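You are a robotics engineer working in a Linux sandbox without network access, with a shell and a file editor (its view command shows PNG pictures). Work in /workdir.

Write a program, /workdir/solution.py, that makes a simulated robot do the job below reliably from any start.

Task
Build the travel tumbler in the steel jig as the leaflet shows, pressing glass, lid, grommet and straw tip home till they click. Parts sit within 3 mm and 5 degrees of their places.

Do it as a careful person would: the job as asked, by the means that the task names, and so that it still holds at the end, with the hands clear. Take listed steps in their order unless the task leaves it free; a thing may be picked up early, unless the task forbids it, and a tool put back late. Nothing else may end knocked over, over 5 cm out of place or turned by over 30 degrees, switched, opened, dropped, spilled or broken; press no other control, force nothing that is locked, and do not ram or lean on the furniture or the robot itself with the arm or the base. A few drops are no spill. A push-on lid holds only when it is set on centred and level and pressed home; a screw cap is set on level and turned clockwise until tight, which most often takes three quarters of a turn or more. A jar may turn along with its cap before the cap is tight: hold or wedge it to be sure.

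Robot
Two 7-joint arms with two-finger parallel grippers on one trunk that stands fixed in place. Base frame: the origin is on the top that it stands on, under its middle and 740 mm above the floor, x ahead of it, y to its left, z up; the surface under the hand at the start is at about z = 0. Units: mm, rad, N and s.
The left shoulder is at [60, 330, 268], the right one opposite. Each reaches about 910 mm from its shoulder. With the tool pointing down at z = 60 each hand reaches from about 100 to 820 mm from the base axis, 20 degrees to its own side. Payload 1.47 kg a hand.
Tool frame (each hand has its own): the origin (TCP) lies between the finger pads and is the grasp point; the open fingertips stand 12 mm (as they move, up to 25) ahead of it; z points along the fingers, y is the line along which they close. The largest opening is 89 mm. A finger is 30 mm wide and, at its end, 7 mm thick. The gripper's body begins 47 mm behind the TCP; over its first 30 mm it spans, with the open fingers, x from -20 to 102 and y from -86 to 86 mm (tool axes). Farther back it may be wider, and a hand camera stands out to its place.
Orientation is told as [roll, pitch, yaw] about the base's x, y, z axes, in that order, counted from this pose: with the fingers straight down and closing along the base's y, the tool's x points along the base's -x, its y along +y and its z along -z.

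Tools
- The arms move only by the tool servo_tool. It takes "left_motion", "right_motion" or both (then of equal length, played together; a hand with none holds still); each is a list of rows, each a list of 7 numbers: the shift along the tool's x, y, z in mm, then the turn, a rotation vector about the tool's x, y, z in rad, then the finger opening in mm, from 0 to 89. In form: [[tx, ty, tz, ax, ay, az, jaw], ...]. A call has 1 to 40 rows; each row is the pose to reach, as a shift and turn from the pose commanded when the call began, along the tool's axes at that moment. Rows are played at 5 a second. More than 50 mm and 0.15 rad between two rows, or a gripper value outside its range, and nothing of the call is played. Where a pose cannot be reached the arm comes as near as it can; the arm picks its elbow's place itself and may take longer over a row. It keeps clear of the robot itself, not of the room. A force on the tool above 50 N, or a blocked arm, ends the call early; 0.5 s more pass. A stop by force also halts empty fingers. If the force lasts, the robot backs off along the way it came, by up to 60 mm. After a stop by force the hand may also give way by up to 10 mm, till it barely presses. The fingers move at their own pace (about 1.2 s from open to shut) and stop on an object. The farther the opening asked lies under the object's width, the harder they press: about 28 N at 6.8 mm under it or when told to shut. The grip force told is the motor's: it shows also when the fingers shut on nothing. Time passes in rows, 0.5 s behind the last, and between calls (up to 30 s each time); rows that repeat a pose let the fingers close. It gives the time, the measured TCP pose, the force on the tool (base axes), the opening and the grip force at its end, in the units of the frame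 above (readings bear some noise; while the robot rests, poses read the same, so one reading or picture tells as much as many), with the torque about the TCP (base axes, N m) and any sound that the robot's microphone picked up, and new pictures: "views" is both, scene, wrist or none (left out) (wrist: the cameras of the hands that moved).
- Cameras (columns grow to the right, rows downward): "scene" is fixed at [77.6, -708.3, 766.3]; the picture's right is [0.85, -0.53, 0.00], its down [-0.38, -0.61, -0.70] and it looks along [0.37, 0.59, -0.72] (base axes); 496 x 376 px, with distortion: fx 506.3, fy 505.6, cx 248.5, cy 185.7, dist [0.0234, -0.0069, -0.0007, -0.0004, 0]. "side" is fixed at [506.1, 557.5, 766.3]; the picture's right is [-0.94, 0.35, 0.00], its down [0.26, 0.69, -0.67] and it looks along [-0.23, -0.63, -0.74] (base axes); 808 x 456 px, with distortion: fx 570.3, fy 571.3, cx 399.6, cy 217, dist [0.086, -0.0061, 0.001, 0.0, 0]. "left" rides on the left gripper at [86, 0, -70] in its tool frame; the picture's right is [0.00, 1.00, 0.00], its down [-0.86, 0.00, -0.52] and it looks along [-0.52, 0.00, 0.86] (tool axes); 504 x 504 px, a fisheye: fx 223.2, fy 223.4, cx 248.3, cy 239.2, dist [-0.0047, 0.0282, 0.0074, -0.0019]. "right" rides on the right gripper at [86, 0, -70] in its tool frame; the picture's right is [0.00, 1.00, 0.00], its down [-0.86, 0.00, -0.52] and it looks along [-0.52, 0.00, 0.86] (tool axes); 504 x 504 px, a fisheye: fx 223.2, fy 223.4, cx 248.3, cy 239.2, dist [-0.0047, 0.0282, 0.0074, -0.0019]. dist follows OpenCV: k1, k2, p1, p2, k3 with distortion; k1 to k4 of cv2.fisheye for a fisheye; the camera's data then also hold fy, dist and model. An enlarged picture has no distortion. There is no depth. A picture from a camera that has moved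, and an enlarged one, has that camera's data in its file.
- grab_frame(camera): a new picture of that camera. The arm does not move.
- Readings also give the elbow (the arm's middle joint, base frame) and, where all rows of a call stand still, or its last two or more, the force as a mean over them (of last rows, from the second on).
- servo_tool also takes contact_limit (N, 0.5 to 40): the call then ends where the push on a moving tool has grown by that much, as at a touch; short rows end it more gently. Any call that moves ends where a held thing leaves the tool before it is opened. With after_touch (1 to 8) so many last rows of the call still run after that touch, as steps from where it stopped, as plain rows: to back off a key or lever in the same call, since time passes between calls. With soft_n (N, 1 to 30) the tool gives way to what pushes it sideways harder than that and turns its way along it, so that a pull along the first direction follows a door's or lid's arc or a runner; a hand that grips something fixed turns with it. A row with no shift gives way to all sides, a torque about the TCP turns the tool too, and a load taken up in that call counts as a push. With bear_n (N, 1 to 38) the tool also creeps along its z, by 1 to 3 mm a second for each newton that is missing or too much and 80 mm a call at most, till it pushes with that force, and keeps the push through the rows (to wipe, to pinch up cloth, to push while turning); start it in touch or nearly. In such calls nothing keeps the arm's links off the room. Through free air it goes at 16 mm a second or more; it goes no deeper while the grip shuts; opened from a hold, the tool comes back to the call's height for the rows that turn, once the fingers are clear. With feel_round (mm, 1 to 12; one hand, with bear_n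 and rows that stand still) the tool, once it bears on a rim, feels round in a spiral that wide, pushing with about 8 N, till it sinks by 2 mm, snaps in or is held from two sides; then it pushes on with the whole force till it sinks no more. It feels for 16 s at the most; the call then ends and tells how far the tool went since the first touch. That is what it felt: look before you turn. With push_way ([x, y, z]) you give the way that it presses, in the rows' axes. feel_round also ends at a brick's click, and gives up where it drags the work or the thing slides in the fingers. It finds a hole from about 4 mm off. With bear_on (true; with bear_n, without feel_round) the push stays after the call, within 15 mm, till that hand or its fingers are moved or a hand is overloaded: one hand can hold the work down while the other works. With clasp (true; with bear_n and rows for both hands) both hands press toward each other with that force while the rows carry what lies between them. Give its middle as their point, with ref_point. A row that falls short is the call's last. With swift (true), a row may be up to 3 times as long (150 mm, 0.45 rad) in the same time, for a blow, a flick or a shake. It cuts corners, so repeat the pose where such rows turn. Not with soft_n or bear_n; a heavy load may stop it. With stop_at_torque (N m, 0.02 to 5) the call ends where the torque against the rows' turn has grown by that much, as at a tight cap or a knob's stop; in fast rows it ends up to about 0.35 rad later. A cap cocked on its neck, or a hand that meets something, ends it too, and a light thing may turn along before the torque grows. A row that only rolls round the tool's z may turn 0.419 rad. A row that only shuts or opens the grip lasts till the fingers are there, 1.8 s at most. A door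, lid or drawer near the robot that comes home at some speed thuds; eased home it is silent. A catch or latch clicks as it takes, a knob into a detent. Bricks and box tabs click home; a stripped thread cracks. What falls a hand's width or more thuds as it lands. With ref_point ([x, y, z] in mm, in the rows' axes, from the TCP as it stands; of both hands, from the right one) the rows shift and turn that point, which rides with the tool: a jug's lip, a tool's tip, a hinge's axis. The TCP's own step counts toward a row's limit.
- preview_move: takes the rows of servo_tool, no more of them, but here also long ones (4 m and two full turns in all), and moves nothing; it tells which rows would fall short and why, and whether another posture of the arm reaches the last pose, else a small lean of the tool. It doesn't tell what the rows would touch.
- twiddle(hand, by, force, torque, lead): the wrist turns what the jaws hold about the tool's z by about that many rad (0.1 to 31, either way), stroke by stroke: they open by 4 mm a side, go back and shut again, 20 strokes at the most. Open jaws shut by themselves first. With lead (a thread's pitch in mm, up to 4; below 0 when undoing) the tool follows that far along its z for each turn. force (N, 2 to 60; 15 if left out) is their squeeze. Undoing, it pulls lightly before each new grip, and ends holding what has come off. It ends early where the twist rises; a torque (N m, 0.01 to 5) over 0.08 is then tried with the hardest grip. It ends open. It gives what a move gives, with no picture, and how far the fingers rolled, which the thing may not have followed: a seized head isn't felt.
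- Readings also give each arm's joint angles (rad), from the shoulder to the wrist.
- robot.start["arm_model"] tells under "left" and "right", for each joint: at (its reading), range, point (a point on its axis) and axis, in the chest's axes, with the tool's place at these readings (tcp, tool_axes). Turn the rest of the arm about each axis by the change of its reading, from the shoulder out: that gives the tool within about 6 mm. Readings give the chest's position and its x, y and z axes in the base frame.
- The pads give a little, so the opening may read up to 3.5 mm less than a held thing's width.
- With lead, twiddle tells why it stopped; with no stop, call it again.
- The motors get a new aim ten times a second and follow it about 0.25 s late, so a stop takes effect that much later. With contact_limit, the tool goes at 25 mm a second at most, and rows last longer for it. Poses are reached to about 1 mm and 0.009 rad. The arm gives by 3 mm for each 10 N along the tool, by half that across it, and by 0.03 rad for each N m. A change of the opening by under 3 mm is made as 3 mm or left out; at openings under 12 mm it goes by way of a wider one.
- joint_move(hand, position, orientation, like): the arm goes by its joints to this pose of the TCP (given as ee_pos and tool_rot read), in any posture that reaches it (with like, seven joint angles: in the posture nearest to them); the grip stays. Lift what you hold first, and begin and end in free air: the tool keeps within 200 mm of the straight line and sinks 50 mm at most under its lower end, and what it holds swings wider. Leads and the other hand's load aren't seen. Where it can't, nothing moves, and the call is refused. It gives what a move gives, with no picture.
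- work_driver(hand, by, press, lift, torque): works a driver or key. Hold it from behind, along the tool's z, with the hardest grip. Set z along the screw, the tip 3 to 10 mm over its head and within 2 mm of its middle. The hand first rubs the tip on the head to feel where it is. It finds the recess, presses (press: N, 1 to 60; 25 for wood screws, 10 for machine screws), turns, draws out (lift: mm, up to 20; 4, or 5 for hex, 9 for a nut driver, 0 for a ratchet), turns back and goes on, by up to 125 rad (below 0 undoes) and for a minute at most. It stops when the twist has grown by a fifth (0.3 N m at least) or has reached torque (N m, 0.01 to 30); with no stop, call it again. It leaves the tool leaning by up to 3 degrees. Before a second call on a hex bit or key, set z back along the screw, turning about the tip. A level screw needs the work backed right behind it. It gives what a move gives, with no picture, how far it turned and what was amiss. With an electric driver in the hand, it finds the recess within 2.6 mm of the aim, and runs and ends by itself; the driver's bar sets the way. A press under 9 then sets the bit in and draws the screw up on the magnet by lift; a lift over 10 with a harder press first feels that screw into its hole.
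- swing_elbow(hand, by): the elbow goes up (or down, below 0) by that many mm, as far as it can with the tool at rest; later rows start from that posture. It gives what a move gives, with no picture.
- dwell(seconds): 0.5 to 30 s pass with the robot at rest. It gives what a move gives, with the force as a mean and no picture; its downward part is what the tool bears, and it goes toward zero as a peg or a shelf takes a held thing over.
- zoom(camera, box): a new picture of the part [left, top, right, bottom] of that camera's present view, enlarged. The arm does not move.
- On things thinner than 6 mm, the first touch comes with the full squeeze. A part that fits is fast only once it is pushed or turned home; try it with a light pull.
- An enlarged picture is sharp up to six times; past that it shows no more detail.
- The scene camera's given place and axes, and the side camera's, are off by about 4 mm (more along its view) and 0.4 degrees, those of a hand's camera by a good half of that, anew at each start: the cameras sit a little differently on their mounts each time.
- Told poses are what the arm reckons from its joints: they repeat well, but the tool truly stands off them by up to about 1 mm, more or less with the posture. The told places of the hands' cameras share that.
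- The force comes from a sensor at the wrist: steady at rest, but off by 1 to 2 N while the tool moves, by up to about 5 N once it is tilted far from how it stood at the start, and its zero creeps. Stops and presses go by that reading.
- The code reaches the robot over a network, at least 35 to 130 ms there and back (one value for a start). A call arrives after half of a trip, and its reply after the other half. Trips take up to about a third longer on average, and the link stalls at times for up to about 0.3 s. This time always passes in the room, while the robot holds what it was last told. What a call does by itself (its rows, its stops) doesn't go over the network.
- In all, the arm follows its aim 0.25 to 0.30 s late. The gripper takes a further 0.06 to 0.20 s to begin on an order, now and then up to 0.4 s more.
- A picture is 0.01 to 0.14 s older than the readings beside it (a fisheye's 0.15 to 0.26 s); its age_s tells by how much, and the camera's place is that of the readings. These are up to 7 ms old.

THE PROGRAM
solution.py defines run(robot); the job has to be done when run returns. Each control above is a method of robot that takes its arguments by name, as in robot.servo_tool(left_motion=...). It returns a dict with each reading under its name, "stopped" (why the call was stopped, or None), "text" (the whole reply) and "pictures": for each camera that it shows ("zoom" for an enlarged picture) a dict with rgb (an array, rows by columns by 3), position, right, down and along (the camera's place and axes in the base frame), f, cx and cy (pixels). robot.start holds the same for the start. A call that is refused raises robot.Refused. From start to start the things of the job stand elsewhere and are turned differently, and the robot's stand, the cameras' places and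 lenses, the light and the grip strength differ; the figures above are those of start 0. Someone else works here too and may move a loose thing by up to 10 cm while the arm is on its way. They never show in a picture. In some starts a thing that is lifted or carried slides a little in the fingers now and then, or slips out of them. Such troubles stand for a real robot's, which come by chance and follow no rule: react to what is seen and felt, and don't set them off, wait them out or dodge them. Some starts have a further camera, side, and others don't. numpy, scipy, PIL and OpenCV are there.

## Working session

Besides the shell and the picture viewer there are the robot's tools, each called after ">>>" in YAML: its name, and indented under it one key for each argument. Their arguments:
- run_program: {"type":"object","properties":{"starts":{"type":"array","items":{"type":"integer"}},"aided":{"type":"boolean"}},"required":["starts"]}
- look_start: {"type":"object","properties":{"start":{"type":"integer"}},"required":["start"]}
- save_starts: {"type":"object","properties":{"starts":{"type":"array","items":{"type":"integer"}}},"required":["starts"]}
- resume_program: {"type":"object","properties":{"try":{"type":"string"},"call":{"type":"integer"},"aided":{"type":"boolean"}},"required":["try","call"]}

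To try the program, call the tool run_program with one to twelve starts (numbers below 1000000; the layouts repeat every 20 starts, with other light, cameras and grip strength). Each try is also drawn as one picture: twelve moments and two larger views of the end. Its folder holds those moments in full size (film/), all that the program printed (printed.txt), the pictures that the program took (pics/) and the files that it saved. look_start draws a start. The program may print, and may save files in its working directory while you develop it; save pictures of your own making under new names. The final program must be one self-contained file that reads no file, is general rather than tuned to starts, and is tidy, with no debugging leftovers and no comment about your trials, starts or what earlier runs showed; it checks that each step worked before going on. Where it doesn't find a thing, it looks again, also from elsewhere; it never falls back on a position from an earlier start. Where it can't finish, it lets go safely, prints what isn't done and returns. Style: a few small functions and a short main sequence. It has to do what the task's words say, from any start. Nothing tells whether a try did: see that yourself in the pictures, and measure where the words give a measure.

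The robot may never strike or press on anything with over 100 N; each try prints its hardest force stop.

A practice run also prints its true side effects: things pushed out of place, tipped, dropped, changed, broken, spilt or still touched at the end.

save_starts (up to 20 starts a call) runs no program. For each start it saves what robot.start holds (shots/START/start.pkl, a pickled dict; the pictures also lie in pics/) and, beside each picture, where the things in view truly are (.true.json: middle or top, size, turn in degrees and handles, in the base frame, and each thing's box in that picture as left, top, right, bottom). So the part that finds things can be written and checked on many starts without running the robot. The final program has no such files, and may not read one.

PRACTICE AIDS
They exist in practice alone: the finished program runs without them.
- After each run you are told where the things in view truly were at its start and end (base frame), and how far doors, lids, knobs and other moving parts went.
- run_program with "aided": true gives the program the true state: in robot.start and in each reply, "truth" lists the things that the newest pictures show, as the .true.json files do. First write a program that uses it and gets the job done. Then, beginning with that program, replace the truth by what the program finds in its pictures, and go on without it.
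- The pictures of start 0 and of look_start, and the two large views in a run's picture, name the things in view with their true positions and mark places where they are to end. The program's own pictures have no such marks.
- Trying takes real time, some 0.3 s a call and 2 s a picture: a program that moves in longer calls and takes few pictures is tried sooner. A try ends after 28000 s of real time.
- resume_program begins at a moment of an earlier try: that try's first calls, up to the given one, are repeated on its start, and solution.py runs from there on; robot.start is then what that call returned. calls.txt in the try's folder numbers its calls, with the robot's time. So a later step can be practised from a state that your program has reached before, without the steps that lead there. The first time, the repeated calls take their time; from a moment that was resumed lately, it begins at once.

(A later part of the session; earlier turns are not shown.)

```bash
cd /workdir && cat dev/vision.py
```

```text
"""Builds the travel tumbler in its steel jig, part by part, as the leaflet shows.

Each part is found in the hand cameras' pictures, measured by fitting its outline to the edges
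of an enlarged picture, measured again in the fingers, and then set down by touch.
Lengths are in mm, angles in rad, forces in N; places are in the robot's base frame.
"""
from contextlib import suppress
from dataclasses import dataclass, replace
from functools import lru_cache
from itertools import product

import cv2
import numpy as np
from scipy.optimize import least_squares
from scipy.spatial.transform import Rotation

UP = np.array([0.0, 0.0, 1.0])
RIGHT = np.array([0.0, -1.0, 0.0])
EYE = np.eye(3)
YAWS = np.arange(24) * np.pi / 12
TRAY_FLOOR = 5.0
LOOP_OFFSET = 38.8      # from the carry ring's middle to the middle of its loop
LEAFLET_WIDTH, LEAFLET_HEIGHT, LEAFLET_LEAN = 440.0, 270.0, 0.33
MAST = np.array([[x, y, 700.0] for x in (-60, 60) for y in (-60, 60)])
FOUND = 0.55            # least score of a part that counts as found
FAINT = 0.22            # least score of a place that is worth a closer look
SURE = 0.45             # least share of a part's edges that a picture has to confirm
BARRED = 1000.0         # awkwardness of a pose that cannot be taken


@dataclass(frozen=True)
class Part:
    name: str
    colour: str
    outline: tuple           # (radius, height) corners of its section, counted from its foot
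    top: tuple               # inner and outer radius of its top face
    seat: float = 0.0        # height of its foot in the finished tumbler
    grip_width: float = 0.0
    grip_depth: float = 0.0  # how far the fingertips reach down over its top
    pinch: float = 0.0       # for a part taken by its wall: from its middle to the middle between the fingers
    push_gap: float = 0.0    # opening with which the fingertips stand on its top
    least_depth: float = 2.8  # how far its foot has to be in before the fingers let go
    click: bool = False
    soft: bool = False
    loop: tuple = ()         # section of a loop on its side

    @property
    def height(self):
        return max(z for _, z in self.outline)

    @property
    def radius(self):
        return max(r for r, _ in self.outline)


JIG = Part("jig", "steel", ((0, 0), (54.6, 0), (54.6, 22), (32.1, 22), (30.1, 20), (30.1, 12), (0, 12)), (32.1, 54.6))
HOLDER = Part("straw holder", "tray", ((0, 0), (13, 0), (13, 25), (0, 25)), (0, 13))
BOOT = Part("boot", "teal",
            ((0, 0), (27, 0), (29.5, 2.9), (29.5, 27.4), (28.1, 28), (26.9, 26.6), (26.9, 4), (0, 4)), (26.9, 29.5),
            seat=12, grip_width=8, grip_depth=15, pinch=25.9, push_gap=50, least_depth=-3, soft=True)
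GLASS = Part("glass", "clear",
             ((0, 0), (24, 0), (26.5, 2.8), (26.5, 58.6), (24.2, 58.6), (24.2, 130), (22.4, 130), (22.4, 4), (0, 4)),
             (22.35, 24.25), seat=16, grip_width=48.5, grip_depth=38, push_gap=38, least_depth=10, click=True)
BAND = Part("cork band", "cork", ((25.8, 0), (28.5, 0.5), (28.5, 41.5), (25.8, 42), (24.8, 41), (24.8, 1)), (24.8, 28.5),
            seat=74, grip_width=56.9, grip_depth=26, push_gap=40, least_depth=25)
RING = Part("carry ring", "orange", ((25.8, 0), (28.5, 0.5), (28.5, 11.5), (25.8, 12), (24.8, 11), (24.8, 1)), (24.8, 28.5),
            seat=116, grip_width=8.5, grip_depth=7, pinch=24.2, push_gap=40,
            loop=((9.7, 0), (12.8, 0.3), (12.8, 11.5), (9.7, 12), (8.8, 11), (8.8, 1)))
LID = Part("lid", "black",
           ((8.45, 0), (20, 0), (22, 2), (22, 9), (27.5, 9.4), (27.5, 26), (26.5, 27), (9.5, 27), (8.45, 26)), (9.5, 26.5),
           seat=137, grip_width=54.9, grip_depth=19, least_depth=4, click=True)
GROMMET = Part("grommet", "white",
               ((4.55, 0), (7, 0), (8.2, 1.2), (8.2, 10), (12.45, 10), (12.45, 19), (6.4, 19), (4.55, 17)), (4.55, 12.45),
               seat=154, grip_width=24.9, grip_depth=11.5, click=True, soft=True)
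STRAW = Part("straw", "bore", ((0, 0), (4, 0), (4, 194.5), (3.3, 195), (0, 195)), (0, 3.3),
             seat=20, grip_width=8, grip_depth=34, least_depth=100)
TIP = Part("straw tip", "teal", ((4.2, 0), (7.5, 0), (7.5, 11), (4.5, 32), (2.95, 32), (2.95, 12), (4.2, 12)), (2.95, 6),
           seat=203, grip_width=15, grip_depth=30, least_depth=5, click=True)
STEPS = (BOOT, GLASS, BAND, RING, LID, GROMMET, STRAW, TIP)
SHARES = {"left": STEPS[:4], "right": STEPS[4:]}     # which hand has which parts on its tray
HOSTS = dict(zip(STEPS, (JIG, JIG, GLASS, GLASS, GLASS, LID, LID, STRAW)))     # what each part is centred on


def turn(rotation_vector):
    return Rotation.from_rotvec(rotation_vector).as_matrix()


def unit(v):
    return v / np.maximum(np.linalg.norm(v, axis=-1, keepdims=True), 1e-9)


def circle(n):
    a = (np.arange(n) + 0.5) * 2 * np.pi / n
    return np.stack([np.cos(a), np.sin(a), 0 * a], 1)


@lru_cache
def section_mask(outline):
    """The inside of a section, in tenths of a millimetre, a little short of its edges."""
    corners = (np.array(outline) * 10 + [0, 2]).round().astype(np.int32)
    solid = cv2.fillPoly(np.zeros(corners.max(0)[::-1] + 4, np.uint8), [corners], 1)
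    return cv2.erode(solid, np.ones((5, 5), np.uint8)) > 0


@dataclass(frozen=True)
class Body:
    """A part at a place: the middle of its foot, and its axes (z along it, x toward a loop)."""
    part: Part
    foot: np.ndarray
    axes: np.ndarray
    match: float = 0.0      # share of its edges that a picture confirmed

    def at(self, height):
        return self.foot + height * self.axes[:, 2]

    @property
    def top(self):
        return self.at(self.part.height)

    @property
    def middle(self):
        return self.at(self.part.height / 2)

    @property
    def tilt(self):
        return np.arccos(np.clip(unit(self.axes[:, 2])[2], -1, 1))

    @property
    def stands(self):
        """Whether it is upright on its tray or on the bench."""
        return self.tilt < 0.1 and self.foot[2] < TRAY_FLOOR + 6

    def moved(self, rotation, shift):
        return Body(self.part, rotation @ self.foot + shift, rotation @ self.axes, self.match)

    def shifted(self, shift):
        return self.moved(EYE, shift)

    def sections(self):
        yield np.array(self.part.outline, float), self.foot
        if self.part.loop:
            yield np.array(self.part.loop, float), self.foot + LOOP_OFFSET * self.axes[:, 0]

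    def hull(self, margin=0.0):
        """Points on circles round its foot and its top."""
        return np.vstack([foot + (circle(12) * (outline[:, 0].max() + margin) + z * UP) @ self.axes.T
                          for outline, foot in self.sections() for z in (-margin, self.part.height + margin)])

    def contains(self, points):
        inside = np.zeros(points.shape[:-1], bool)
        for outline, foot in self.sections():
            solid = section_mask(tuple(map(tuple, outline)))
            q = (points - foot) @ np.linalg.inv(self.axes).T
            r = np.clip(np.hypot(q[..., 0], q[..., 1]) * 10 + 0.5, 0, solid.shape[1] - 1).astype(int)
            inside |= solid[np.clip(q[..., 2] * 10 + 2.5, 0, solid.shape[0] - 1).astype(int), r]
        return inside

    def edges(self, eye, hiders=()):
        """Points and directions of the rims and flanks that can be seen from eye."""
        points, ways = [], []
        for outline, foot in self.sections():
            e = np.linalg.solve(self.axes, eye - foot)
            for (r, z), (r0, z0), (r1, z1) in zip(np.roll(outline, 1, 0), outline, np.roll(outline, -1, 0)):
                if r0 > 0 and (r0 - r) * (z1 - z0) > (z0 - z) * (r1 - r0):
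                    ring = circle(int(np.clip(3 * r0, 32, 80)))
                    points.append(foot + (ring * r0 + z0 * UP) @ self.axes.T)
                    ways.append(np.cross(UP, ring) @ self.axes.T)
                if z1 - z0 > 7:
                    cosine = (r0 + (r1 - r0) * (e[2] - z0) / (z1 - z0)) / max(np.hypot(e[0], e[1]), 1e-6)
                    for side in (-1, 1) if abs(cosine) < 1 else ():
                        a = np.arctan2(e[1], e[0]) + side * np.arccos(cosine)
                        ends = np.array([[r0, r0, z0], [r1, r1, z1]]) * [np.cos(a), np.sin(a), 1]
                        line = np.linspace(*ends, int(np.clip((z1 - z0) / 2, 8, 30)))[1:-1]
                        points.append(foot + line @ self.axes.T)
                        ways.append(np.tile(self.axes @ unit(ends[1] - ends[0]), (len(line), 1)))
        points, ways = np.vstack(points), np.vstack(ways)
        steps = np.r_[0.5, 1.0, np.arange(1.5, 40, 1.2), np.arange(40, 200, 2.5)]
        rays = points[:, None] + steps[:, None] * unit(eye - points)[:, None]
        near = steps < np.linalg.norm(eye - points, axis=1, keepdims=True) - 25
        hidden = np.any([(thing.contains(rays) & near).any(1) for thing in (self, *hiders)], 0)
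        return points[~hidden], ways[~hidden]


def standing(part, x, y, z, heading=0.0):
    return Body(part, np.array([x, y, z], float), turn(heading * UP))


class View:
    """A picture with its camera; fix is the correction (shift, turn) of the camera's told place."""

    def __init__(self, picture, fix=np.zeros(6), white=np.ones(3)):
        told = np.stack([picture["right"], picture["down"], picture["along"]], 1)
        self.eye = picture["position"] + told @ fix[:3]
        self.axes = told @ turn(fix[3:])
        self.focal = np.array([picture["f"], picture.get("fy", picture["f"])])
        self.middle = np.array([picture["cx"], picture["cy"]])
        self.fisheye = picture["dist"] if picture.get("model") == "fisheye" else None
        self.rgb = (picture["rgb"] / white).astype(np.float32)
        self.told = np.array(picture["position"]), told

    def pixels(self, points):
        q = (points - self.eye) @ self.axes
        if self.fisheye is None:
            return q[..., :2] / np.maximum(q[..., 2:], 1) * self.focal + self.middle
        r = np.maximum(np.linalg.norm(q[..., :2], axis=-1, keepdims=True), 1e-9)
        a = np.arctan2(r, q[..., 2:])
        bent = a * (1 + sum(k * np.minimum(a, 1.3) ** (2 * i + 2) for i, k in enumerate(self.fisheye)))
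        return q[..., :2] / r * bent * self.focal + self.middle

    def shows(self, uv):
        size = np.array(self.rgb.shape[1::-1])
        within = ((uv > 3) & (uv < size - 4)).all(-1)
        if self.fisheye is not None:
            within &= np.linalg.norm(uv - self.middle, axis=-1) < 0.48 * size[0]
        return within


def sample(image, uv):
    uv = np.asarray(uv, np.float32)
    return cv2.remap(image, uv[..., 0], uv[..., 1], cv2.INTER_LINEAR, borderMode=cv2.BORDER_REPLICATE)


def gradients(rgb, blur, seen=slice(None)):
    """Products xx, xy, yy of the colour gradients, in units of the picture's grain."""
    tone = cv2.GaussianBlur(np.sqrt(rgb + 8), (0, 0), blur)
    gx, gy = cv2.Sobel(tone, -1, 1, 0), cv2.Sobel(tone, -1, 0, 1)
    tensor = np.stack([(gx * gx).sum(2), (gx * gy).sum(2), (gy * gy).sum(2)], -1)
    return tensor / (np.median((tensor[..., 0] + tensor[..., 2])[seen]) + 0.02 / blur ** 2)


def edge_strength(tensor, normal):
    """How clearly an edge runs across the normal, from 0 to 1."""
    xx, xy, yy = tensor[..., 0], tensor[..., 1], tensor[..., 2]
    nx, ny = normal[..., 0], normal[..., 1]
    across = np.sqrt(np.maximum((xx - yy) * (nx * nx - ny * ny) + 4 * xy * nx * ny, 0))
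    return across / (across + 4)


def edge_terms(view, body, pivot, hiders):
    """Pixels of a body's edges, their normals, and how they move as it shifts and turns about pivot."""
    points, ways = body.edges(view.eye, hiders)
    shown = view.shows(view.pixels(points))
    points, ways = points[shown], ways[shown]
    uv = view.pixels(points)
    along = unit(view.pixels(points + 0.1 * ways) - uv)
    motions = [e + 0 * points for e in EYE] + [np.cross(e, points - pivot) for e in EYE]
    slopes = np.stack([(view.pixels(points + 0.01 * m) - uv) / 0.01 for m in motions], -1)
    return uv, along[:, ::-1] * [1, -1], slopes


def nudged(body, pivot, change):
    rotation = turn(change[3:])
    return body.moved(rotation, pivot - rotation @ pivot + change[:3])


def fit(view, guess, pivot, doubt, frame=EYE, hiders=()):
    """Fits a body to a picture's edges.

    doubt: how far the guess may be off (one sigma), as shifts along and turns about the frame's axes.
    """
    basis = np.kron(np.eye(2), frame) * doubt
    scale = view.focal[0] / np.linalg.norm(pivot - view.eye)
    state = np.zeros(6)

    def terms():
        change = basis @ state
        uv, normal, slopes = edge_terms(view, nudged(guess, pivot, change), pivot + change[:3], hiders)
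        return uv, normal, slopes @ basis

    for step, reach in ((1.0, None), (0.35, 1.4)):
        uv, normal, slopes = terms()
        if len(uv) < 20:
            return Body(guess.part, guess.foot, guess.axes)
        tensor = gradients(view.rgb, max(0.55 * step * scale, 1.0))
        state += best_on_grid(tensor, uv, normal, slopes / scale, scale, step, reach, state)
    tensor = gradients(view.rgb, max(0.1 * scale, 1.0))
    for width in (0.8, 0.6, 0.45, 0.35, 0.35):
        uv, normal, slopes = terms()
        if len(uv) < 20:
            return Body(guess.part, guess.foot, guess.axes)
        offset, strength = nearest_edges(tensor, uv, normal, max(width * scale, 1.5))
        rows = np.einsum("ni,nij->nj", normal, slopes) / scale
        weight = strength ** 2 / (1 + (offset / (0.5 * width * scale)) ** 2) * 60 / len(uv) / 0.12 ** 2
        state += np.linalg.solve(rows.T @ (rows * weight[:, None]) + np.eye(6),
                                 rows.T @ (weight * offset / scale) - state)
    body = nudged(guess, pivot, basis @ state)
    confirmed = (strength > 0.42) & (np.abs(offset) < max(0.25 * scale, 1.0))
    return Body(body.part, body.foot, body.axes, confirmed.mean())


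def best_on_grid(tensor, uv, normal, slopes, scale, step, reach, state):
    """The change of state, tried on a grid, that lays the most edge points on edges."""
    keep = slice(None, None, len(uv) // 150 + 1)
    uv, normal, slopes = uv[keep], normal[keep], slopes[keep]
    seen = np.einsum("ni,nij->nj", normal, slopes)
    effects, ways = np.linalg.eigh(seen.T @ seen / len(seen))
    ticks = []
    for effect in np.sqrt(np.maximum(effects, 1e-12)) * 1.4:
        n = min(int(min(2.5 * effect, reach or np.inf) / step), 12)
        ticks.append(np.arange(-n, n + 1) * step / effect)
    trials = np.stack(np.meshgrid(*ticks), -1).reshape(-1, 6) @ ways.T
    cost = ((trials + state) ** 2).sum(1)
    trials = trials[np.argsort(cost)[:20000]]
    spots = uv + np.einsum("nij,kj->kni", slopes, trials) * scale
    score = edge_strength(sample(tensor, spots), normal).mean(1)
    return trials[np.argmax(score - 0.004 * ((trials + state) ** 2).sum(1))]


def nearest_edges(tensor, uv, normal, width):
    """For each point, how far along its normal the best nearby edge lies, and that edge's strength."""
    ticks = np.linspace(-1.5 * width, 1.5 * width, 25)
    profile = edge_strength(sample(tensor, uv[:, None] + ticks[:, None] * normal[:, None]), normal[:, None])
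    before, here, after = profile[:, :-2], profile[:, 1:-1], profile[:, 2:]
    peaks = here * ((here >= before) & (here > after))
    best = np.arange(len(uv)), np.argmax(peaks * np.exp(-0.5 * (ticks[1:-1] / width) ** 2), 1)
    curve = np.maximum(2 * here[best] - before[best] - after[best], 1e-6)
    between = np.clip((after[best] - before[best]) / (2 * curve), -0.5, 0.5)
    return ticks[1:-1][best[1]] + between * (ticks[1] - ticks[0]), peaks[best]
```

```bash
cd /workdir && cat dev/finder.py; cat dev/tail.py; cat dev/drop.py dev/q_drop2.py; cat dev/brief.sh dev/seg.sh dev/sum.sh dev/probe.sh dev/dropbuild.sh
```

```text
def likeness(rgb, colour):
    """How much each pixel of a plan looks like a colour, from 0 to 1."""
    tone = np.log(cv2.GaussianBlur(rgb, (0, 0), 0.7) + 4)
    red, blue, light = tone[..., 0] - tone[..., 1], tone[..., 2] - tone[..., 1], tone.mean(2)

    def over(value, limit, soft=0.05):
        return np.clip(0.5 + (value - limit) / (2 * soft), 0, 1)

    if colour == "teal":
        return over(-red, 0.48, 0.12) * over(blue, -0.16)
    if colour == "tray":
        return over(red, 0.35, 0.1) * over(blue, -0.17)
    if colour == "cork":
        return over(red, 0.14) * over(-red, -0.48) * over(-blue, 0.14)
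    if colour == "orange":
        return over(red, 0.48) * over(-blue, 0.22, 0.08)
    if colour in ("clear", "bore"):
        size, depth = (5, 0.1) if colour == "clear" else (11, 0.6)
        return over(cv2.morphologyEx(light, cv2.MORPH_BLACKHAT, np.ones((size, size))), depth, 0.8 * depth)
    grey = over(red, -0.13) * over(-red, -0.25) * over(blue, -0.13)
    usual = np.median(light[light > 2.5])
    return grey * (over(usual - light, -0.3, 0.2) if colour == "black" else over(light - usual, 0.1, 0.15))


class Plan:
    """A grid on the bench, onto which views are laid at any height."""

    def __init__(self, middle, half_x, half_y, step):
        self.middle, self.step = middle * [1, 1, 0], step
        grid = np.mgrid[-half_x:half_x:step, -half_y:half_y:step, 0:1][..., 0]
        self.points = (np.moveaxis(grid, 0, -1) + self.middle).astype(np.float32)

    def lay(self, view, z):
        uv = view.pixels(self.points + z * UP)
        return sample(cv2.GaussianBlur(view.rgb, (0, 0), 0.6), uv), view.shows(uv)

    def round_mean(self, image, inner, outer, wave=np.ones_like):
        """The mean over a ring about each point, weighted by a wave of twice the angle."""
        size = int(outer / self.step) + 2
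        x, y = np.mgrid[-size:size + 1, -size:size + 1]
        r = np.hypot(x, y)
        ring = np.clip(r - inner / self.step + 0.5, 0, 1) * np.clip(outer / self.step - r + 0.5, 0, 1)
        return cv2.filter2D(image.astype(np.float32), -1, ring / ring.sum() * wave(2 * np.arctan2(y, x)))

    def edges(self, view, z):
        """Edge strength at a height, times the cosine and the sine of twice the edge's direction."""
        rgb, seen = self.lay(view, z)
        tensor = gradients(rgb, 0.8, seen if seen.any() else ~seen)
        field = np.array([tensor[..., 2] - tensor[..., 0], 2 * tensor[..., 1]])
        size = np.linalg.norm(field, axis=0) + 1e-6
        return field / (size + 4 * np.sqrt(size))

    def colour(self, view, colour, z):
        rgb, seen = self.lay(view, z)
        return likeness(rgb, colour) * seen

    def face_score(self, view, colour, z, inner, outer):
        """How well a ring of a colour, with other colours round it, shows about each point."""
        shade = self.colour(view, colour, z)
        return self.round_mean(shade, inner, outer) - 0.7 * self.round_mean(shade, outer + 3, outer + 10)

    def rim_score(self, view, z, *radii):
        field = self.edges(view, z)
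        return np.mean([self.round_mean(field[0], r - 0.8, r + 0.8, np.cos)
                        + self.round_mean(field[1], r - 0.8, r + 0.8, np.sin) for r in radii], 0)

    def rod_score(self, view, z):
        """How well flanks that run away from the camera's foot point show near each point."""
        field, away = self.edges(view, z), 2 * bearing(np.moveaxis(self.points - view.eye, -1, 0))
        return self.round_mean(-field[0] * np.cos(away) - field[1] * np.sin(away), 0, 6)

    def score(self, view, part):
        """How much a view speaks for the part standing at each point, from 0 to about 1."""
        top = part.height + TRAY_FLOOR * (part is not JIG)
        if part is TIP:
            return np.mean([self.face_score(view, part.colour, z, 0, 6) for z in (12, 22, 32)], 0)
        face = self.face_score(view, part.colour, top, *part.top)
        if part is GLASS:
            return face + self.face_score(view, part.colour, TRAY_FLOOR + 58, 24.25, 26.5)
        if part is STRAW:
            rod = np.mean([self.rod_score(view, z) for z in range(50, 200, 35)], 0)
            return 0.4 * cv2.dilate(face, np.ones((7, 7))) + rod
        return 0.6 * (face + self.rim_score(view, top, *part.top))

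    def likeliest(self, views, part, taken=()):
        """The best place for a part, clear of the bodies that have taken theirs, and its score."""
        seen = [self.lay(view, part.height)[1] for view in views]
        scores = [cv2.dilate(self.score(view, part), np.ones((3, 3))) * shown for view, shown in zip(views, seen)]
        total = cv2.GaussianBlur(sum(np.sqrt(np.maximum(s, 0)) for s in scores) / np.maximum(sum(seen), 1.3), (0, 0), 1)
        for body in taken:
            total[np.linalg.norm((self.points - body.foot)[..., :2], axis=-1) < body.part.radius] = 0
        best = np.unravel_index(np.argmax(total), total.shape)
        return self.points[best].astype(float), total[best] ** 2

    def share(self, views, colour):
        """How much of a colour the views that see each point show there."""
        seen = sum(self.lay(view, 0)[1] for view in views)
        return (sum(self.colour(view, colour, 0) for view in views) / np.maximum(seen, 1)).astype(np.float32)


def loop_heading(views, place):
    """Which way the loop of the carry ring at a place points."""
    plan, ways = Plan(place, 70, 70, 1.0), circle(180)
    score = sum(plan.round_mean(plan.colour(view, RING.colour, TRAY_FLOOR + RING.height), 8.5, 12.7) for view in views)
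    return bearing(ways[np.argmax(sample(score, 70 + LOOP_OFFSET * ways[None, :, 1::-1]))])


def border_distance(view, colour, place):
    """How far each pixel lies outside a colour, in mm at a place; below zero inside it."""
    inside = likeness(view.rgb, colour) > 0.5
    out, deep = (cv2.distanceTransform(np.uint8(mask), cv2.DIST_L2, 3) for mask in (~inside, inside))
    return (out - deep) * np.float32(np.linalg.norm(place - view.eye) / view.focal[0])


def fill_colour(views, part, place):
    """The pose near a place, found by random search, in which a part best fills its colour in all views."""
    borders, model = [border_distance(view, part.colour, place) for view in views], standing(part, 0, 0, -part.height / 2)
    points = np.vstack([foot + r * circle(16) + z * UP for outline, foot in model.sections() for r, z in outline])

    def misfit(states):
        spots, total = states[:, None, :3] + points @ turn(states[:, 3:]).swapaxes(1, 2), 0
        for view, border in zip(views, borders):
            uv = view.pixels(spots)
            stray = sample(border, uv)
            outmost = np.take_along_axis(stray, (uv @ circle(16)[:, :2].T).argmax(1), 1)
            total += np.log1p(np.maximum(stray, 0)).mean(1) + 0.5 * np.log1p(np.abs(outmost)).mean(1)
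        return total

    dice = np.random.default_rng(0)
    states = np.c_[np.tile(place, (200, 1)), Rotation.random(200, random_state=dice).as_rotvec()]
    for spreads in np.geomspace(1, 0.03, 120).reshape(6, -1):
        costs = misfit(states)
        for spread in spreads:
            trials = states + spread * dice.normal(size=states.shape) * [10, 10, 10, 0.4, 0.4, 0.4]
            new = misfit(trials)
            states, costs = np.where((new < costs)[:, None], trials, states), np.minimum(new, costs)
        states = states[np.argsort(costs)[:100].repeat(2)]
    return model.moved(turn(states[0, 3:]), states[0, :3])


def fit_any_way(views, upright, hiders):
    """The pose of a part that stands as guessed, or else lies or leans near there."""
    rough, results = fill_colour(views, upright.part, upright.middle), []
    for body in upright, rough, Body(rough.part, rough.top, rough.axes * [1, -1, -1]):
        matches = []
        for view, shift in zip(2 * views, (3, 2, 1.5, 1.5, 1.5, 1.5)):
            body = fit(view, body, body.middle, [shift] * 3 + [min(0.12, 4 / body.part.height)] * 3, hiders=hiders)
            matches.append(body.match)
        results.append(replace(body, match=np.mean(matches[-3:])))
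    return max(results, key=lambda body: body.match + 0.05 * body.axes[2, 2])


def find_trays(plan, views):
    """The middles of the two red trays, the left one first."""
    red = cv2.GaussianBlur(plan.share(views, "tray"), (0, 0), 70 / plan.step, borderType=cv2.BORDER_CONSTANT)
    middles = []
    for _ in range(2):
        middles.append(plan.points[np.unravel_index(np.argmax(red), red.shape)].astype(float))
        red[np.linalg.norm(plan.points - middles[-1], axis=-1) < 230] = 0
    return sorted(middles, key=lambda middle: -middle[1])


def find_leaflet(plan, views):
    """The two ends of the leaflet's front foot edge, the right one first, or None."""
    paper = cv2.morphologyEx(np.uint8(plan.share(views, "white") > 0.6), cv2.MORPH_CLOSE, np.ones((3, 3)))
    _, labels, sizes, _ = cv2.connectedComponentsWithStats(paper)
    if len(sizes) < 2 or sizes[1:, cv2.CC_STAT_AREA].max() * plan.step ** 2 < 15000:
        return None
    sheet = labels == 1 + np.argmax(sizes[1:, cv2.CC_STAT_AREA])
    columns = np.flatnonzero(sheet.any(0))
    front = plan.points[sheet.argmax(0)[columns], columns].astype(float)
    lines = [(front[i], unit(front[j] - front[i])) for i in range(0, len(front), 8) for j in range(i + 24, len(front), 8)]
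    on_edge = max((np.abs(np.cross(front - start, way)[:, 2]) < 5 for start, way in lines), key=np.sum)
    return front[on_edge][[0, -1]]


# ---- development logging (not part of the final program)
import builtins, pickle, time, functools, traceback
from PIL import Image
np.set_printoptions(precision=1, suppress=True, linewidth=250)
_S = dict(depth=0, n=0, truth={}, t0=time.process_time(), cell=None)
def log(*a):
    with open('log.txt', 'a') as f: builtins.print(' '*_S['depth'], *a, file=f)
def print(*a):
    builtins.print(*a); log('PRINT', *a)
def _short(x):
    if isinstance(x, Part): return x.name
    if isinstance(x, Hand): return x.name
    if isinstance(x, Body): return '%s@%s t%.0f m%.2f' % (x.part.name, x.middle, np.degrees(x.tilt), x.match)
    if isinstance(x, (float, np.floating)): return '%.2f' % x
    if isinstance(x, (bool, np.bool_, int)): return str(x)
    if isinstance(x, dict): return _short(list(x))
    if isinstance(x, (tuple, list)): return '(' + ','.join(_short(y) for y in x) + ')'
    return ''
def _wrap(name):
    f = globals()[name]
    @functools.wraps(f)
    def g(*a, **k):
        if a and isinstance(a[0], Cell): _S['cell'] = a[0]
        log('>', name, *[s for s in map(_short, a) if s], 'call', _S['n']); _S['depth'] += 1
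        try: r = f(*a, **k)
        except Exception as e:
            log('!', name, type(e).__name__, e); raise
        finally: _S['depth'] -= 1
        if r is not None and _short(r): log('<', name, _short(r))
        if name == 'calibrate': log('  fix', a[1].fix*[1, 1, 1, 1e3, 1e3, 1e3], 'jig', a[0].things[JIG].foot)
        return r
    globals()[name] = g
for _n in 'survey search calibrate choose_grasp pick sight line_up bear_down insert lower push_home settle install recover put_back aim_loop plumb follow_jig locate examine drag withdraw'.split():
    if _n in globals(): _wrap(_n)
_servo = Link.servo
def servo(self, **o):
    r = _servo(self, **o); R = self.readings; _S['n'] += 1
    h = 'left' if 'left_motion' in o else 'right'; rows = o[h+'_motion']
    extra = [l[:150] for l in R['text'].split('\n') if not l.startswith(('left_', 'right_', 'chest', 'time_s', 'left joints', 'right joints'))]
    extra = ' | '.join(extra).split(': the force on the tool changed')[0]
    log('.', h[0], len(rows), 't%.0f' % R['time_s'], R[h+'_ee_pos'], np.degrees(R[h+'_tool_rot']), 'F', R[h+'_ft_force'], 'gap', R[h+'_finger_gap'], R[h+'_grip_force'], extra)
    return r
Link.servo = servo
def _centre(t):
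    a = np.radians(t['yaw']); return np.array(t['centre']) - 11.5*np.array([np.cos(a), np.sin(a), 0])*('ring' in t['name'])
_fit = fit
def fit(view, guess, pivot, doubt, frame=EYE, hiders=()):
    t = time.process_time(); b = _fit(view, guess, pivot, doubt, frame, hiders); t = time.process_time()-t
    T = _S['truth'].get(b.part.name.split()[-1]); c = b.at(b.part.height/2)
    log('fit', b.part.name, 'm%.2f' % b.match, 'mid', c, 'moved', c-guess.at(b.part.height/2), 'tilt', np.degrees(unit(b.axes[:, 2])[:2]), 'head %.0f' % np.degrees(bearing(b.axes[:, 0])) if b.part.loop else '',
        *(('ERR', c-_centre(T), 'T', T['tilt'], T['yaw']) if T else ()), '#%d %.1fs' % (_S['n'], t))
    im = (255*np.clip(view.rgb/255, 0, 1)**.7).astype(np.uint8)
    for u in view.pixels(b.edges(view.eye, hiders)[0]): cv2.circle(im, tuple((u*16).astype(int)), 10, (255, 255, 0), -1, cv2.LINE_AA, 4)
    nm = 'fit%03d_%s' % (_S['n'], b.part.name.split()[-1]); Image.fromarray(im).save(nm+'.jpg', quality=88)
    d = dict(view.__dict__); d['rgb'] = d['rgb'].astype(np.float16)
    H = [('F', h.pose.place, h.pose.axes, h.gap) if isinstance(h, Fingers) else (h.part.name, h.foot, h.axes) for h in hiders]
    pickle.dump(dict(view=d, guess=(guess.part.name, guess.foot, guess.axes), pivot=pivot, doubt=doubt, frame=frame, hiders=H, truth=T, result=(b.foot, b.axes, b.match)), open(nm+'.pkl', 'wb'))
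    return b
_least = least_squares
def least_squares(*a, **k):
    r = _least(*a, **k); log('calib worst %.1f' % np.abs(r.fun).max()); return r
_likeliest = Plan.likeliest
def likeliest(self, views, part, *a):
    r = _likeliest(self, views, part, *a); log('likeliest', part.name, r[0], '%.2f' % r[1]); return r
Plan.likeliest = likeliest
class _Spy:
    def __init__(s, robot): s.r = robot
    def __getattr__(s, k):
        v = getattr(s.r, k)
        if k not in ('zoom', 'grab_frame'): return v
        def g(**a):
            r = v(**a); _S['n'] += 1
            _S['truth'] = {t['name'].split()[-1]: t for t in r.get('truth', [])}
            for n, t in _S['truth'].items():
                o = _S.setdefault('last', {}).get(n); _S['last'][n] = t
                if o and n == 'ring' and o['centre'][2] == t['centre'][2] > 100 and abs(o['yaw']-t['yaw']) >= 2: log('WATCH ring yaw', o['yaw'], '->', t['yaw'], '#%d' % _S['n'])
                if o and n not in ('towel', 'leaflet', 'tray') and o['centre'][2] == t['centre'][2] and not any(h.held for h in _S['cell'].hands if h.held and h.held.part.name.endswith(n)) and np.linalg.norm(np.subtract(o['centre'], t['centre'])) > 6: log('WATCH moved', n, o['centre'], t['centre'])
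                if t.get('tilt', 0) > 15 and n not in ('towel', 'leaflet'): log('TILTED', n, t['centre'], t['tilt'], t['yaw'])
            return r
        return g
_run = run
def run(robot):
    t = time.time()
    try: _run(_Spy(robot))
    except Exception: log(traceback.format_exc()); raise
    log('END real %.0f cpu %.0f' % (time.time()-t, time.process_time()-_S['t0']), 'clicks', _S['cell'].link.clicks)


# ---- fault injection for practice: lets go of chosen parts at a random moment of their first carry
_rng = np.random.default_rng()
_D = dict(left={})
_play = Hand.play
def play(self, poses, **options):
    part = self.held and self.held.part
    if part and part.name.split()[-1] in DROP:
        n = _D['left'].setdefault(part, int(_rng.integers(9, 34)))
        if options and n > 0: n = 0.5
        if 0 < n <= len(poses):
            _D['left'][part] = 0
            back = self.aim.axes.T; n = int(n)
            poses = poses if n else [self.aim] * 3
            rows = [[*back @ (p.place - self.aim.place), *rotation_vector(back @ p.axes), self.jaw if i < n - 2 else part.grip_width + 12] for i, p in enumerate(poses + poses[-1:] * 3)]
            log('DROP', part.name, 'near', poses[max(n-1, 0)].place)
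            held, self.held = self.held, None
            self.link.servo(**{f"{self.name}_motion": np.array(rows[:40]).tolist()}); self.aim = self.pose
            self.set_jaw(self.jaw)
            raise Trouble(f"the {part.name} slipped out of the fingers")
        if n > 0: _D['left'][part] = n - len(poses)
    return _play(self, poses, **options)
Hand.play = play
DROP = {'ring', 'tip'} | {['boot', 'band', 'lid', 'grommet', 'grommet', 'none'][_rng.integers(6)]}
# brief.sh run from-pattern [lines] : log without motions, repeated fits and searches
sh /workdir/dev/sum.sh $1 ${4:-175} | sed -n "/$2/,\$p" | grep -v '^> search\|^< search\|likeliest\|TILTED\|follow_jig\|^> lower\|^> recover\|^! ' | awk '/^> examine/{e=1} /^< examine|^> [^e]|^PRINT/{e=0} !(e && /^fit/)' | grep -v '^fit.* m0\.[0-3]' | sed -e 's/straw tip/tip/g' -e 's/carry ring/ring/g' | head -${3:-40}
# seg.sh run from-pattern to-pattern
sed -n "/$2/,/$3/p" /workdir/runs/$1/log.txt | sed -e 's/^ *//' -e 's/stopped in row/stop/' -e 's/  */ /g' -e 's/\[ /[/g' -e 's/, /,/g' | cut -c1-${4:-150}
# sum.sh run : compact log
grep -v '^ *\. ' /workdir/runs/$1/log.txt | grep -v 'choose_grasp.*call\|> line_up\|> sight\|> bear_down\|> pick\|> seated\|> insert\|< seated True\|likeliest.* \(0.[789]\|1\.\)' | sed -e 's/^ *//' -e 's/  */ /g' -e 's/\[ /[/g' -e 's/ \]/]/g' -e 's/ [0-9.]*s$//' | cut -c1-${2:-170}
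cd /workdir; sh dev/build.sh; cat dev/probe_base.py $1 >> solution.py
cd /workdir; sh dev/build.sh; cat dev/drop.py ${1:-dev/q_drop2.py} >> solution.py
```

```bash
cd /workdir && sh dev/seg.sh 030_start67 'does not go in' 'END' 170 | grep -v '^fit\|likeliest\|TILTED' | head -70
```

```text
! insert Trouble the straw tip does not go in
PRINT Trying again: the straw tip does not go in
> recover right straw tip True call 467
> follow_jig right call 467
> search right (jig) call 467
. r 2 t840 [239.7,26.2,279.6] [174.1 80.8 85.6] F [0.5,0.3,0.6] gap 10.8 15.2 hardest press of base,trunk or arm so far: 59 N | stops so far: 12
. r 15 t844 [289.7,-20.3,420.4] [0.4 0.2 -89.4] F [0.0,0.8,0.1] gap 10.8 15.3 hardest press of base,trunk or arm so far: 59 N | stops so far: 12
. r 5 t846 [369.3,90.2,421.1] [0.4 0.2 -89.4] F [0.2,0.8,0.1] gap 10.8 15.2 hardest press of base,trunk or arm so far: 59 N | stops so far: 12
< search (jig)
< follow_jig False
> put_back right call 472
. r 11 t849 [264.5,-220.6,418.1] [-0.1 1.2 -138.6] F [0.4,0.8,0.1] gap 10.8 14.8 hardest press of base,trunk or arm so far: 59 N | stops so far: 12
. r 33 t857 [264.5,-219.4,254.0] [-0.1 1.2 -138.5] F [0.2,0.8,0.0] gap 10.8 15.1 hardest press of base,trunk or arm so far: 59 N | stops so far: 12
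. r 33 t864 [263.6,-218.0,94.7] [-0.1 1.1 -138.5] F [0.1,0.7,0.2] gap 10.8 15.6 hardest press of base,trunk or arm so far: 59 N | stops so far: 12
. r 26 t869 [262.4,-219.4,30.3] [-0.1 1.1 -138.5] F [0.1,0.7,0.2] gap 10.4 15.1 hardest press of base,trunk or arm so far: 59 N | stops so far: 12 | stop 24 (right hand)
. r 3 t871 [262.4,-219.4,30.2] [-0.1 1.1 -138.5] F [0.2,0.6,0.3] gap 31.2 0.1 hardest press of base,trunk or arm so far: 59 N | stops so far: 12
. r 4 t872 [262.4,-219.6,60.1] [-0.1 1.1 -138.5] F [0.1,0.6,0.1] gap 31.2 0.2 hardest press of base,trunk or arm so far: 59 N | stops so far: 12
> pick right straw tip () call 478
. r 3 t874 [262.5,-219.7,60.2] [-0.1 1.1 -138.5] F [0.2,0.8,0.1] gap 37.2 0.1 hardest press of base,trunk or arm so far: 59 N | stops so far: 12
> choose_grasp right straw tip@[259.6 -224.3 12.2] t97 m0.00 () call 479
< choose_grasp (-2.40,1.70,0)
. r 2 t875 [262.1,-219.5,83.1] [-0.1 1.2 -138.5] F [0.2,0.7,0.1] gap 37.2 0.1 hardest press of base,trunk or arm so far: 59 N | stops so far: 12
. r 2 t876 [259.6,-224.1,83.2] [0. 0.4 -137.1] F [0.2,0.7,0.1] gap 37.2 0.0 hardest press of base,trunk or arm so far: 59 N | stops so far: 12
. r 3 t877 [261.8,-226.3,72.9] [-5.5 0.9 -143.2] F [0.2,0.8,0.1] gap 37.2 0.0 hardest press of base,trunk or arm so far: 59 N | stops so far: 12
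. r 16 t881 [260.0,-222.7,31.5] [-5.5 0.9 -143.1] F [0.7,2.1,2.3] gap 36.9 0.1 hardest press of base,trunk or arm so far: 59 N | stops so far: 12
. r 3 t883 [259.8,-222.6,31.2] [-5.4 0.8 -143.1] F [0.3,0.7,0.2] gap 10.4 15.6 hardest press of base,trunk or arm so far: 59 N | stops so far: 12
. r 7 t885 [259.5,-222.5,61.3] [-5.4 0.9 -143.1] F [0.2,0.6,0.1] gap 10.4 15.7 hardest press of base,trunk or arm so far: 59 N | stops so far: 12
> insert right call 486
> line_up right call 486
. r 10 t888 [258.1,-223.9,286.2] [-5.4 0.9 -143.1] F [0.1,0.7,0.1] gap 10.4 15.1 hardest press of base,trunk or arm so far: 59 N | stops so far: 12
. r 16 t892 [244.4,20.1,286.3] [174. 82.1 89.8] F [0.6,0.3,0.6] gap 10.4 15.6 hardest press of base,trunk or arm so far: 59 N | stops so far: 12
. r 4 t893 [246.1,19.5,273.6] [173.9 82.2 89.6] F [0.6,0.1,0.8] gap 10.4 15.6 hardest press of base,trunk or arm so far: 59 N | stops so far: 12
> sight right straw call 489
< sight 2.43
> lower right 0 call 490
. r 2 t895 [244.2,25.7,273.8] [172.9 81.3 88.5] F [0.7,0.3,0.6] gap 10.4 15.7 hardest press of base,trunk or arm so far: 59 N | stops so far: 12
. r 8 t897 [244.6,25.7,242.3] [172.6 81.3 88.3] F [0.7,0.3,0.7] gap 14.1 23.6 hardest press of base,trunk or arm so far: 59 N | stops so far: 12
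. r 3 t899 [244.8,25.7,236.2] [172.7 81.3 88.4] F [0.7,0.2,0.9] gap 14.1 24.7 hardest press of base,trunk or arm so far: 59 N | stops so far: 12
. r 11 t900 [245.1,26.0,229.7] [172.6 81.2 88.3] F [0.7,0.3,1.8] gap 14.1 24.7 hardest press of base,trunk or arm so far: 59 N | stops so far: 12 | stop 6 (right hand)
> bear_down right 7 call 494
. r 2 t902 [244.2,25.7,229.4] [172.8 80.9 88.5] F [0.6,0.4,5.1] gap 14.1 24.6 hardest press of base,trunk or arm so far: 59 N | stops so far: 12
. r 2 t902 [243.8,26.3,229.4] [172.8 80.8 88.5] F [0.7,0.2,6.7] gap 14.1 24.8 hardest press of base,trunk or arm so far: 59 N | stops so far: 12
. r 2 t904 [243.8,25.9,229.2] [172.8 80.6 88.6] F [0.6,0.4,8.2] gap 14.1 24.2 hardest press of base,trunk or arm so far: 59 N | stops so far: 12
< lower False
. r 2 t905 [244.8,25.5,239.2] [172.7 81.3 88.4] F [0.8,0.2,0.6] gap 14.1 24.6 hardest press of base,trunk or arm so far: 59 N | stops so far: 12
> line_up right call 498
. r 3 t906 [244.7,25.2,276.0] [172.8 81.3 88.4] F [0.6,0.3,0.6] gap 14.1 24.7 hardest press of base,trunk or arm so far: 59 N | stops so far: 12
. r 2 t907 [243.5,19.3,276.2] [174.4 81. 85.1] F [0.7,0.2,0.7] gap 14.1 25.2 hardest press of base,trunk or arm so far: 59 N | stops so far: 12
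> sight right straw call 500
< sight 0.62
> lower right 0 call 501
. r 2 t909 [242.4,21.4,274.9] [169.6 81.3 80.1] F [0.6,0.2,0.7] gap 14.1 24.1 the right forearm leant on something,up to 50 N | hardest press of base,trunk or arm so far:
! lower Trouble the right arm did not get where it was sent
! insert Trouble the right arm did not get where it was sent
PRINT Trying again: the right arm did not get where it was sent
> recover right straw tip True call 502
> follow_jig right call 502
> search right (jig) call 502
. r 2 t910 [242.4,21.5,280.4] [169.4 81.4 80. ] F [0.7,0.2,0.7] gap 14.1 24.3 the right forearm leant on something,up to 24 N | hardest press of base,trunk or arm so far:
. r 15 t913 [289.9,-21.0,419.8] [0. 0.1 -89.9] F [0.3,0.7,0.1] gap 14.1 24.9 hardest press of base,trunk or arm so far: 59 N | stops so far: 13
. r 5 t916 [370.4,90.1,420.2] [0. 0.2 -89.9] F [0.3,0.6,0.0] gap 14.1 24.6 hardest press of base,trunk or arm so far: 59 N | stops so far: 13
< search (jig)
< follow_jig False
> put_back right call 507
. r 11 t919 [261.1,-221.6,420.2] [-5.4 1.5 -143.7] F [0.4,0.6,0.1] gap 14.1 25.1 hardest press of base,trunk or arm so far: 59 N | stops so far: 13
. r 33 t926 [261.4,-220.7,255.8] [-5.4 1.5 -143.6] F [0.4,0.6,0.2] gap 14.1 24.9 hardest press of base,trunk or arm so far: 59 N | stops so far: 13
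. r 33 t933 [260.6,-221.2,96.7] [-5.4 1.5 -143.6] F [0.4,0.5,0.3] gap 14.1 24.6 hardest press of base,trunk or arm so far: 59 N | stops so far: 13
. r 26 t939 [261.3,-220.9,31.3] [-5.4 1.5 -143.5] F [0.4,0.5,0.3] gap 14.1 24.7 hardest press of base,trunk or arm so far: 59 N | stops so far: 13 | stop 24 (right hand)
. r 3 t940 [261.3,-220.7,31.5] [-5.5 1.5 -143.6] F [-0.4,1.2,1.5] gap 30.4 0.0 hardest press of base,trunk or arm so far: 59 N | stops so far: 13
. r 4 t942 [261.3,-221.0,60.0] [-5.4 1.5 -143.6] F [0.4,0.6,0.2] gap 30.4 0.1 hardest press of base,trunk or arm so far: 59 N | stops so far: 13
```

```bash
cd /workdir && sh dev/seg.sh 030_start66 'DROP carry' 'END' 170 | grep -v '^fit\|likeliest\|TILTED' | tail -40
```

```text
PRINT Trying again: the carry ring lies so that it cannot be taken
> recover left carry ring True call 247
. l 3 t425 [258.0,448.3,330.5] [0.3 0.1 89.9] F [0.2,-0.1,0.2] gap 29.9 0.1 
> locate left carry ring True call 248
> search left (carry ring) 0.22 call 248
. l 4 t426 [290.3,514.2,330.0] [0.3 0.1 89.9] F [0.2,-0.2,0.2] gap 29.9 0.1 
. l 2 t427 [290.3,514.2,330.0] [0.3 0.1 89.9] F [0.2,-0.2,0.1] gap 29.9 0.0 
. l 5 t429 [370.2,402.7,330.0] [0.3 0.1 89.9] F [-0.2,0.0,0.2] gap 29.9 0.1 
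< search ()
> search left (carry ring) 0.22 call 253
. l 4 t431 [289.6,345.8,329.9] [0.2 0.1 89.9] F [0.1,0.0,0.3] gap 29.9 0.0 
. l 5 t432 [369.5,235.5,330.6] [0.3 0.1 89.9] F [0.0,-0.2,0.3] gap 29.9 0.1 
< search ()
> search left (carry ring) 0.22 call 257
. l 7 t434 [288.9,68.9,330.9] [0.3 0.1 89.9] F [0.2,-0.2,0.1] gap 29.9 0.1 
. l 5 t436 [369.6,-41.4,331.0] [0.3 0.1 89.9] F [-0.1,-0.1,0.0] gap 29.9 0.1 
. l 2 t437 [369.5,-40.7,329.7] [0.3 0.1 89.9] F [0.1,-0.2,0.2] gap 29.9 0.1 
< search ()
> search left (carry ring) 0.22 call 262
. l 9 t440 [290.3,207.7,329.7] [0.3 0.2 89.9] F [0.3,-0.2,-0.1] gap 29.9 0.0 
. l 5 t441 [370.4,96.6,330.0] [0.3 0.1 89.9] F [-0.1,-0.1,0.1] gap 29.9 0.0 
< search (carry ring)
> examine left carry ring@[287.7 280.3 11. ] t0 m0.00 call 266
. l 10 t444 [422.6,407.1,329.4] [0.3 0.1 90. ] F [0.1,-0.4,0.1] gap 29.9 0.0 
. l 6 t446 [285.6,506.0,330.3] [0.3 0.1 89.9] F [0.2,-0.3,0.1] gap 29.9 0.0 
. l 3 t447 [257.6,446.8,330.1] [0.3 0. 89.9] F [0.2,-0.1,0.0] gap 29.9 0.1 
< examine carry ring@[300.1 265.7 31.9] t89 m0.65
> pick left carry ring () call 272
. l 3 t463 [257.8,447.2,330.2] [0.3 0.1 89.9] F [0.2,-0.1,-0.1] gap 29.9 0.0 
> choose_grasp left carry ring@[300.1 265.7 31.9] t89 m0.65 () call 273
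< choose_grasp (3.40,-0.20,1)
. l 18 t467 [274.2,278.3,330.6] [76.1 37.4 -148.3] F [0.7,-0.6,-0.1] gap 29.9 0.1 left hand out of reach,approached as far as the arm can: row 17 (row 17: the arm would m
. l 26 t468 [274.2,278.2,328.1] [76. 37.4 -148.5] F [0.6,-0.8,0.1] gap 29.9 0.2 left hand out of reach,approached as far as the arm can: row 1 (row 1: the arm would meet 
! pick Refused row 1 steps farther than a row can; nothing moved
! install Refused row 1 steps farther than a row can; nothing moved
PRINT Stopped: row 1 steps farther than a row can; nothing moved. Not done: carry ring,lid,grommet,straw,straw tip.
> withdraw call 275
. l 17 t472 [349.3,479.9,330.7] [-0.3 -0.2 90.1] F [0.1,-0.1,0.0] gap 29.9 0.0 
. r 2 t473 [349.8,-479.9,329.8] [0. 0.1 -90. ] F [-0.2,-0.2,-0.1] gap 88.9 0.0 
END real 501 cpu 65 clicks 1
```

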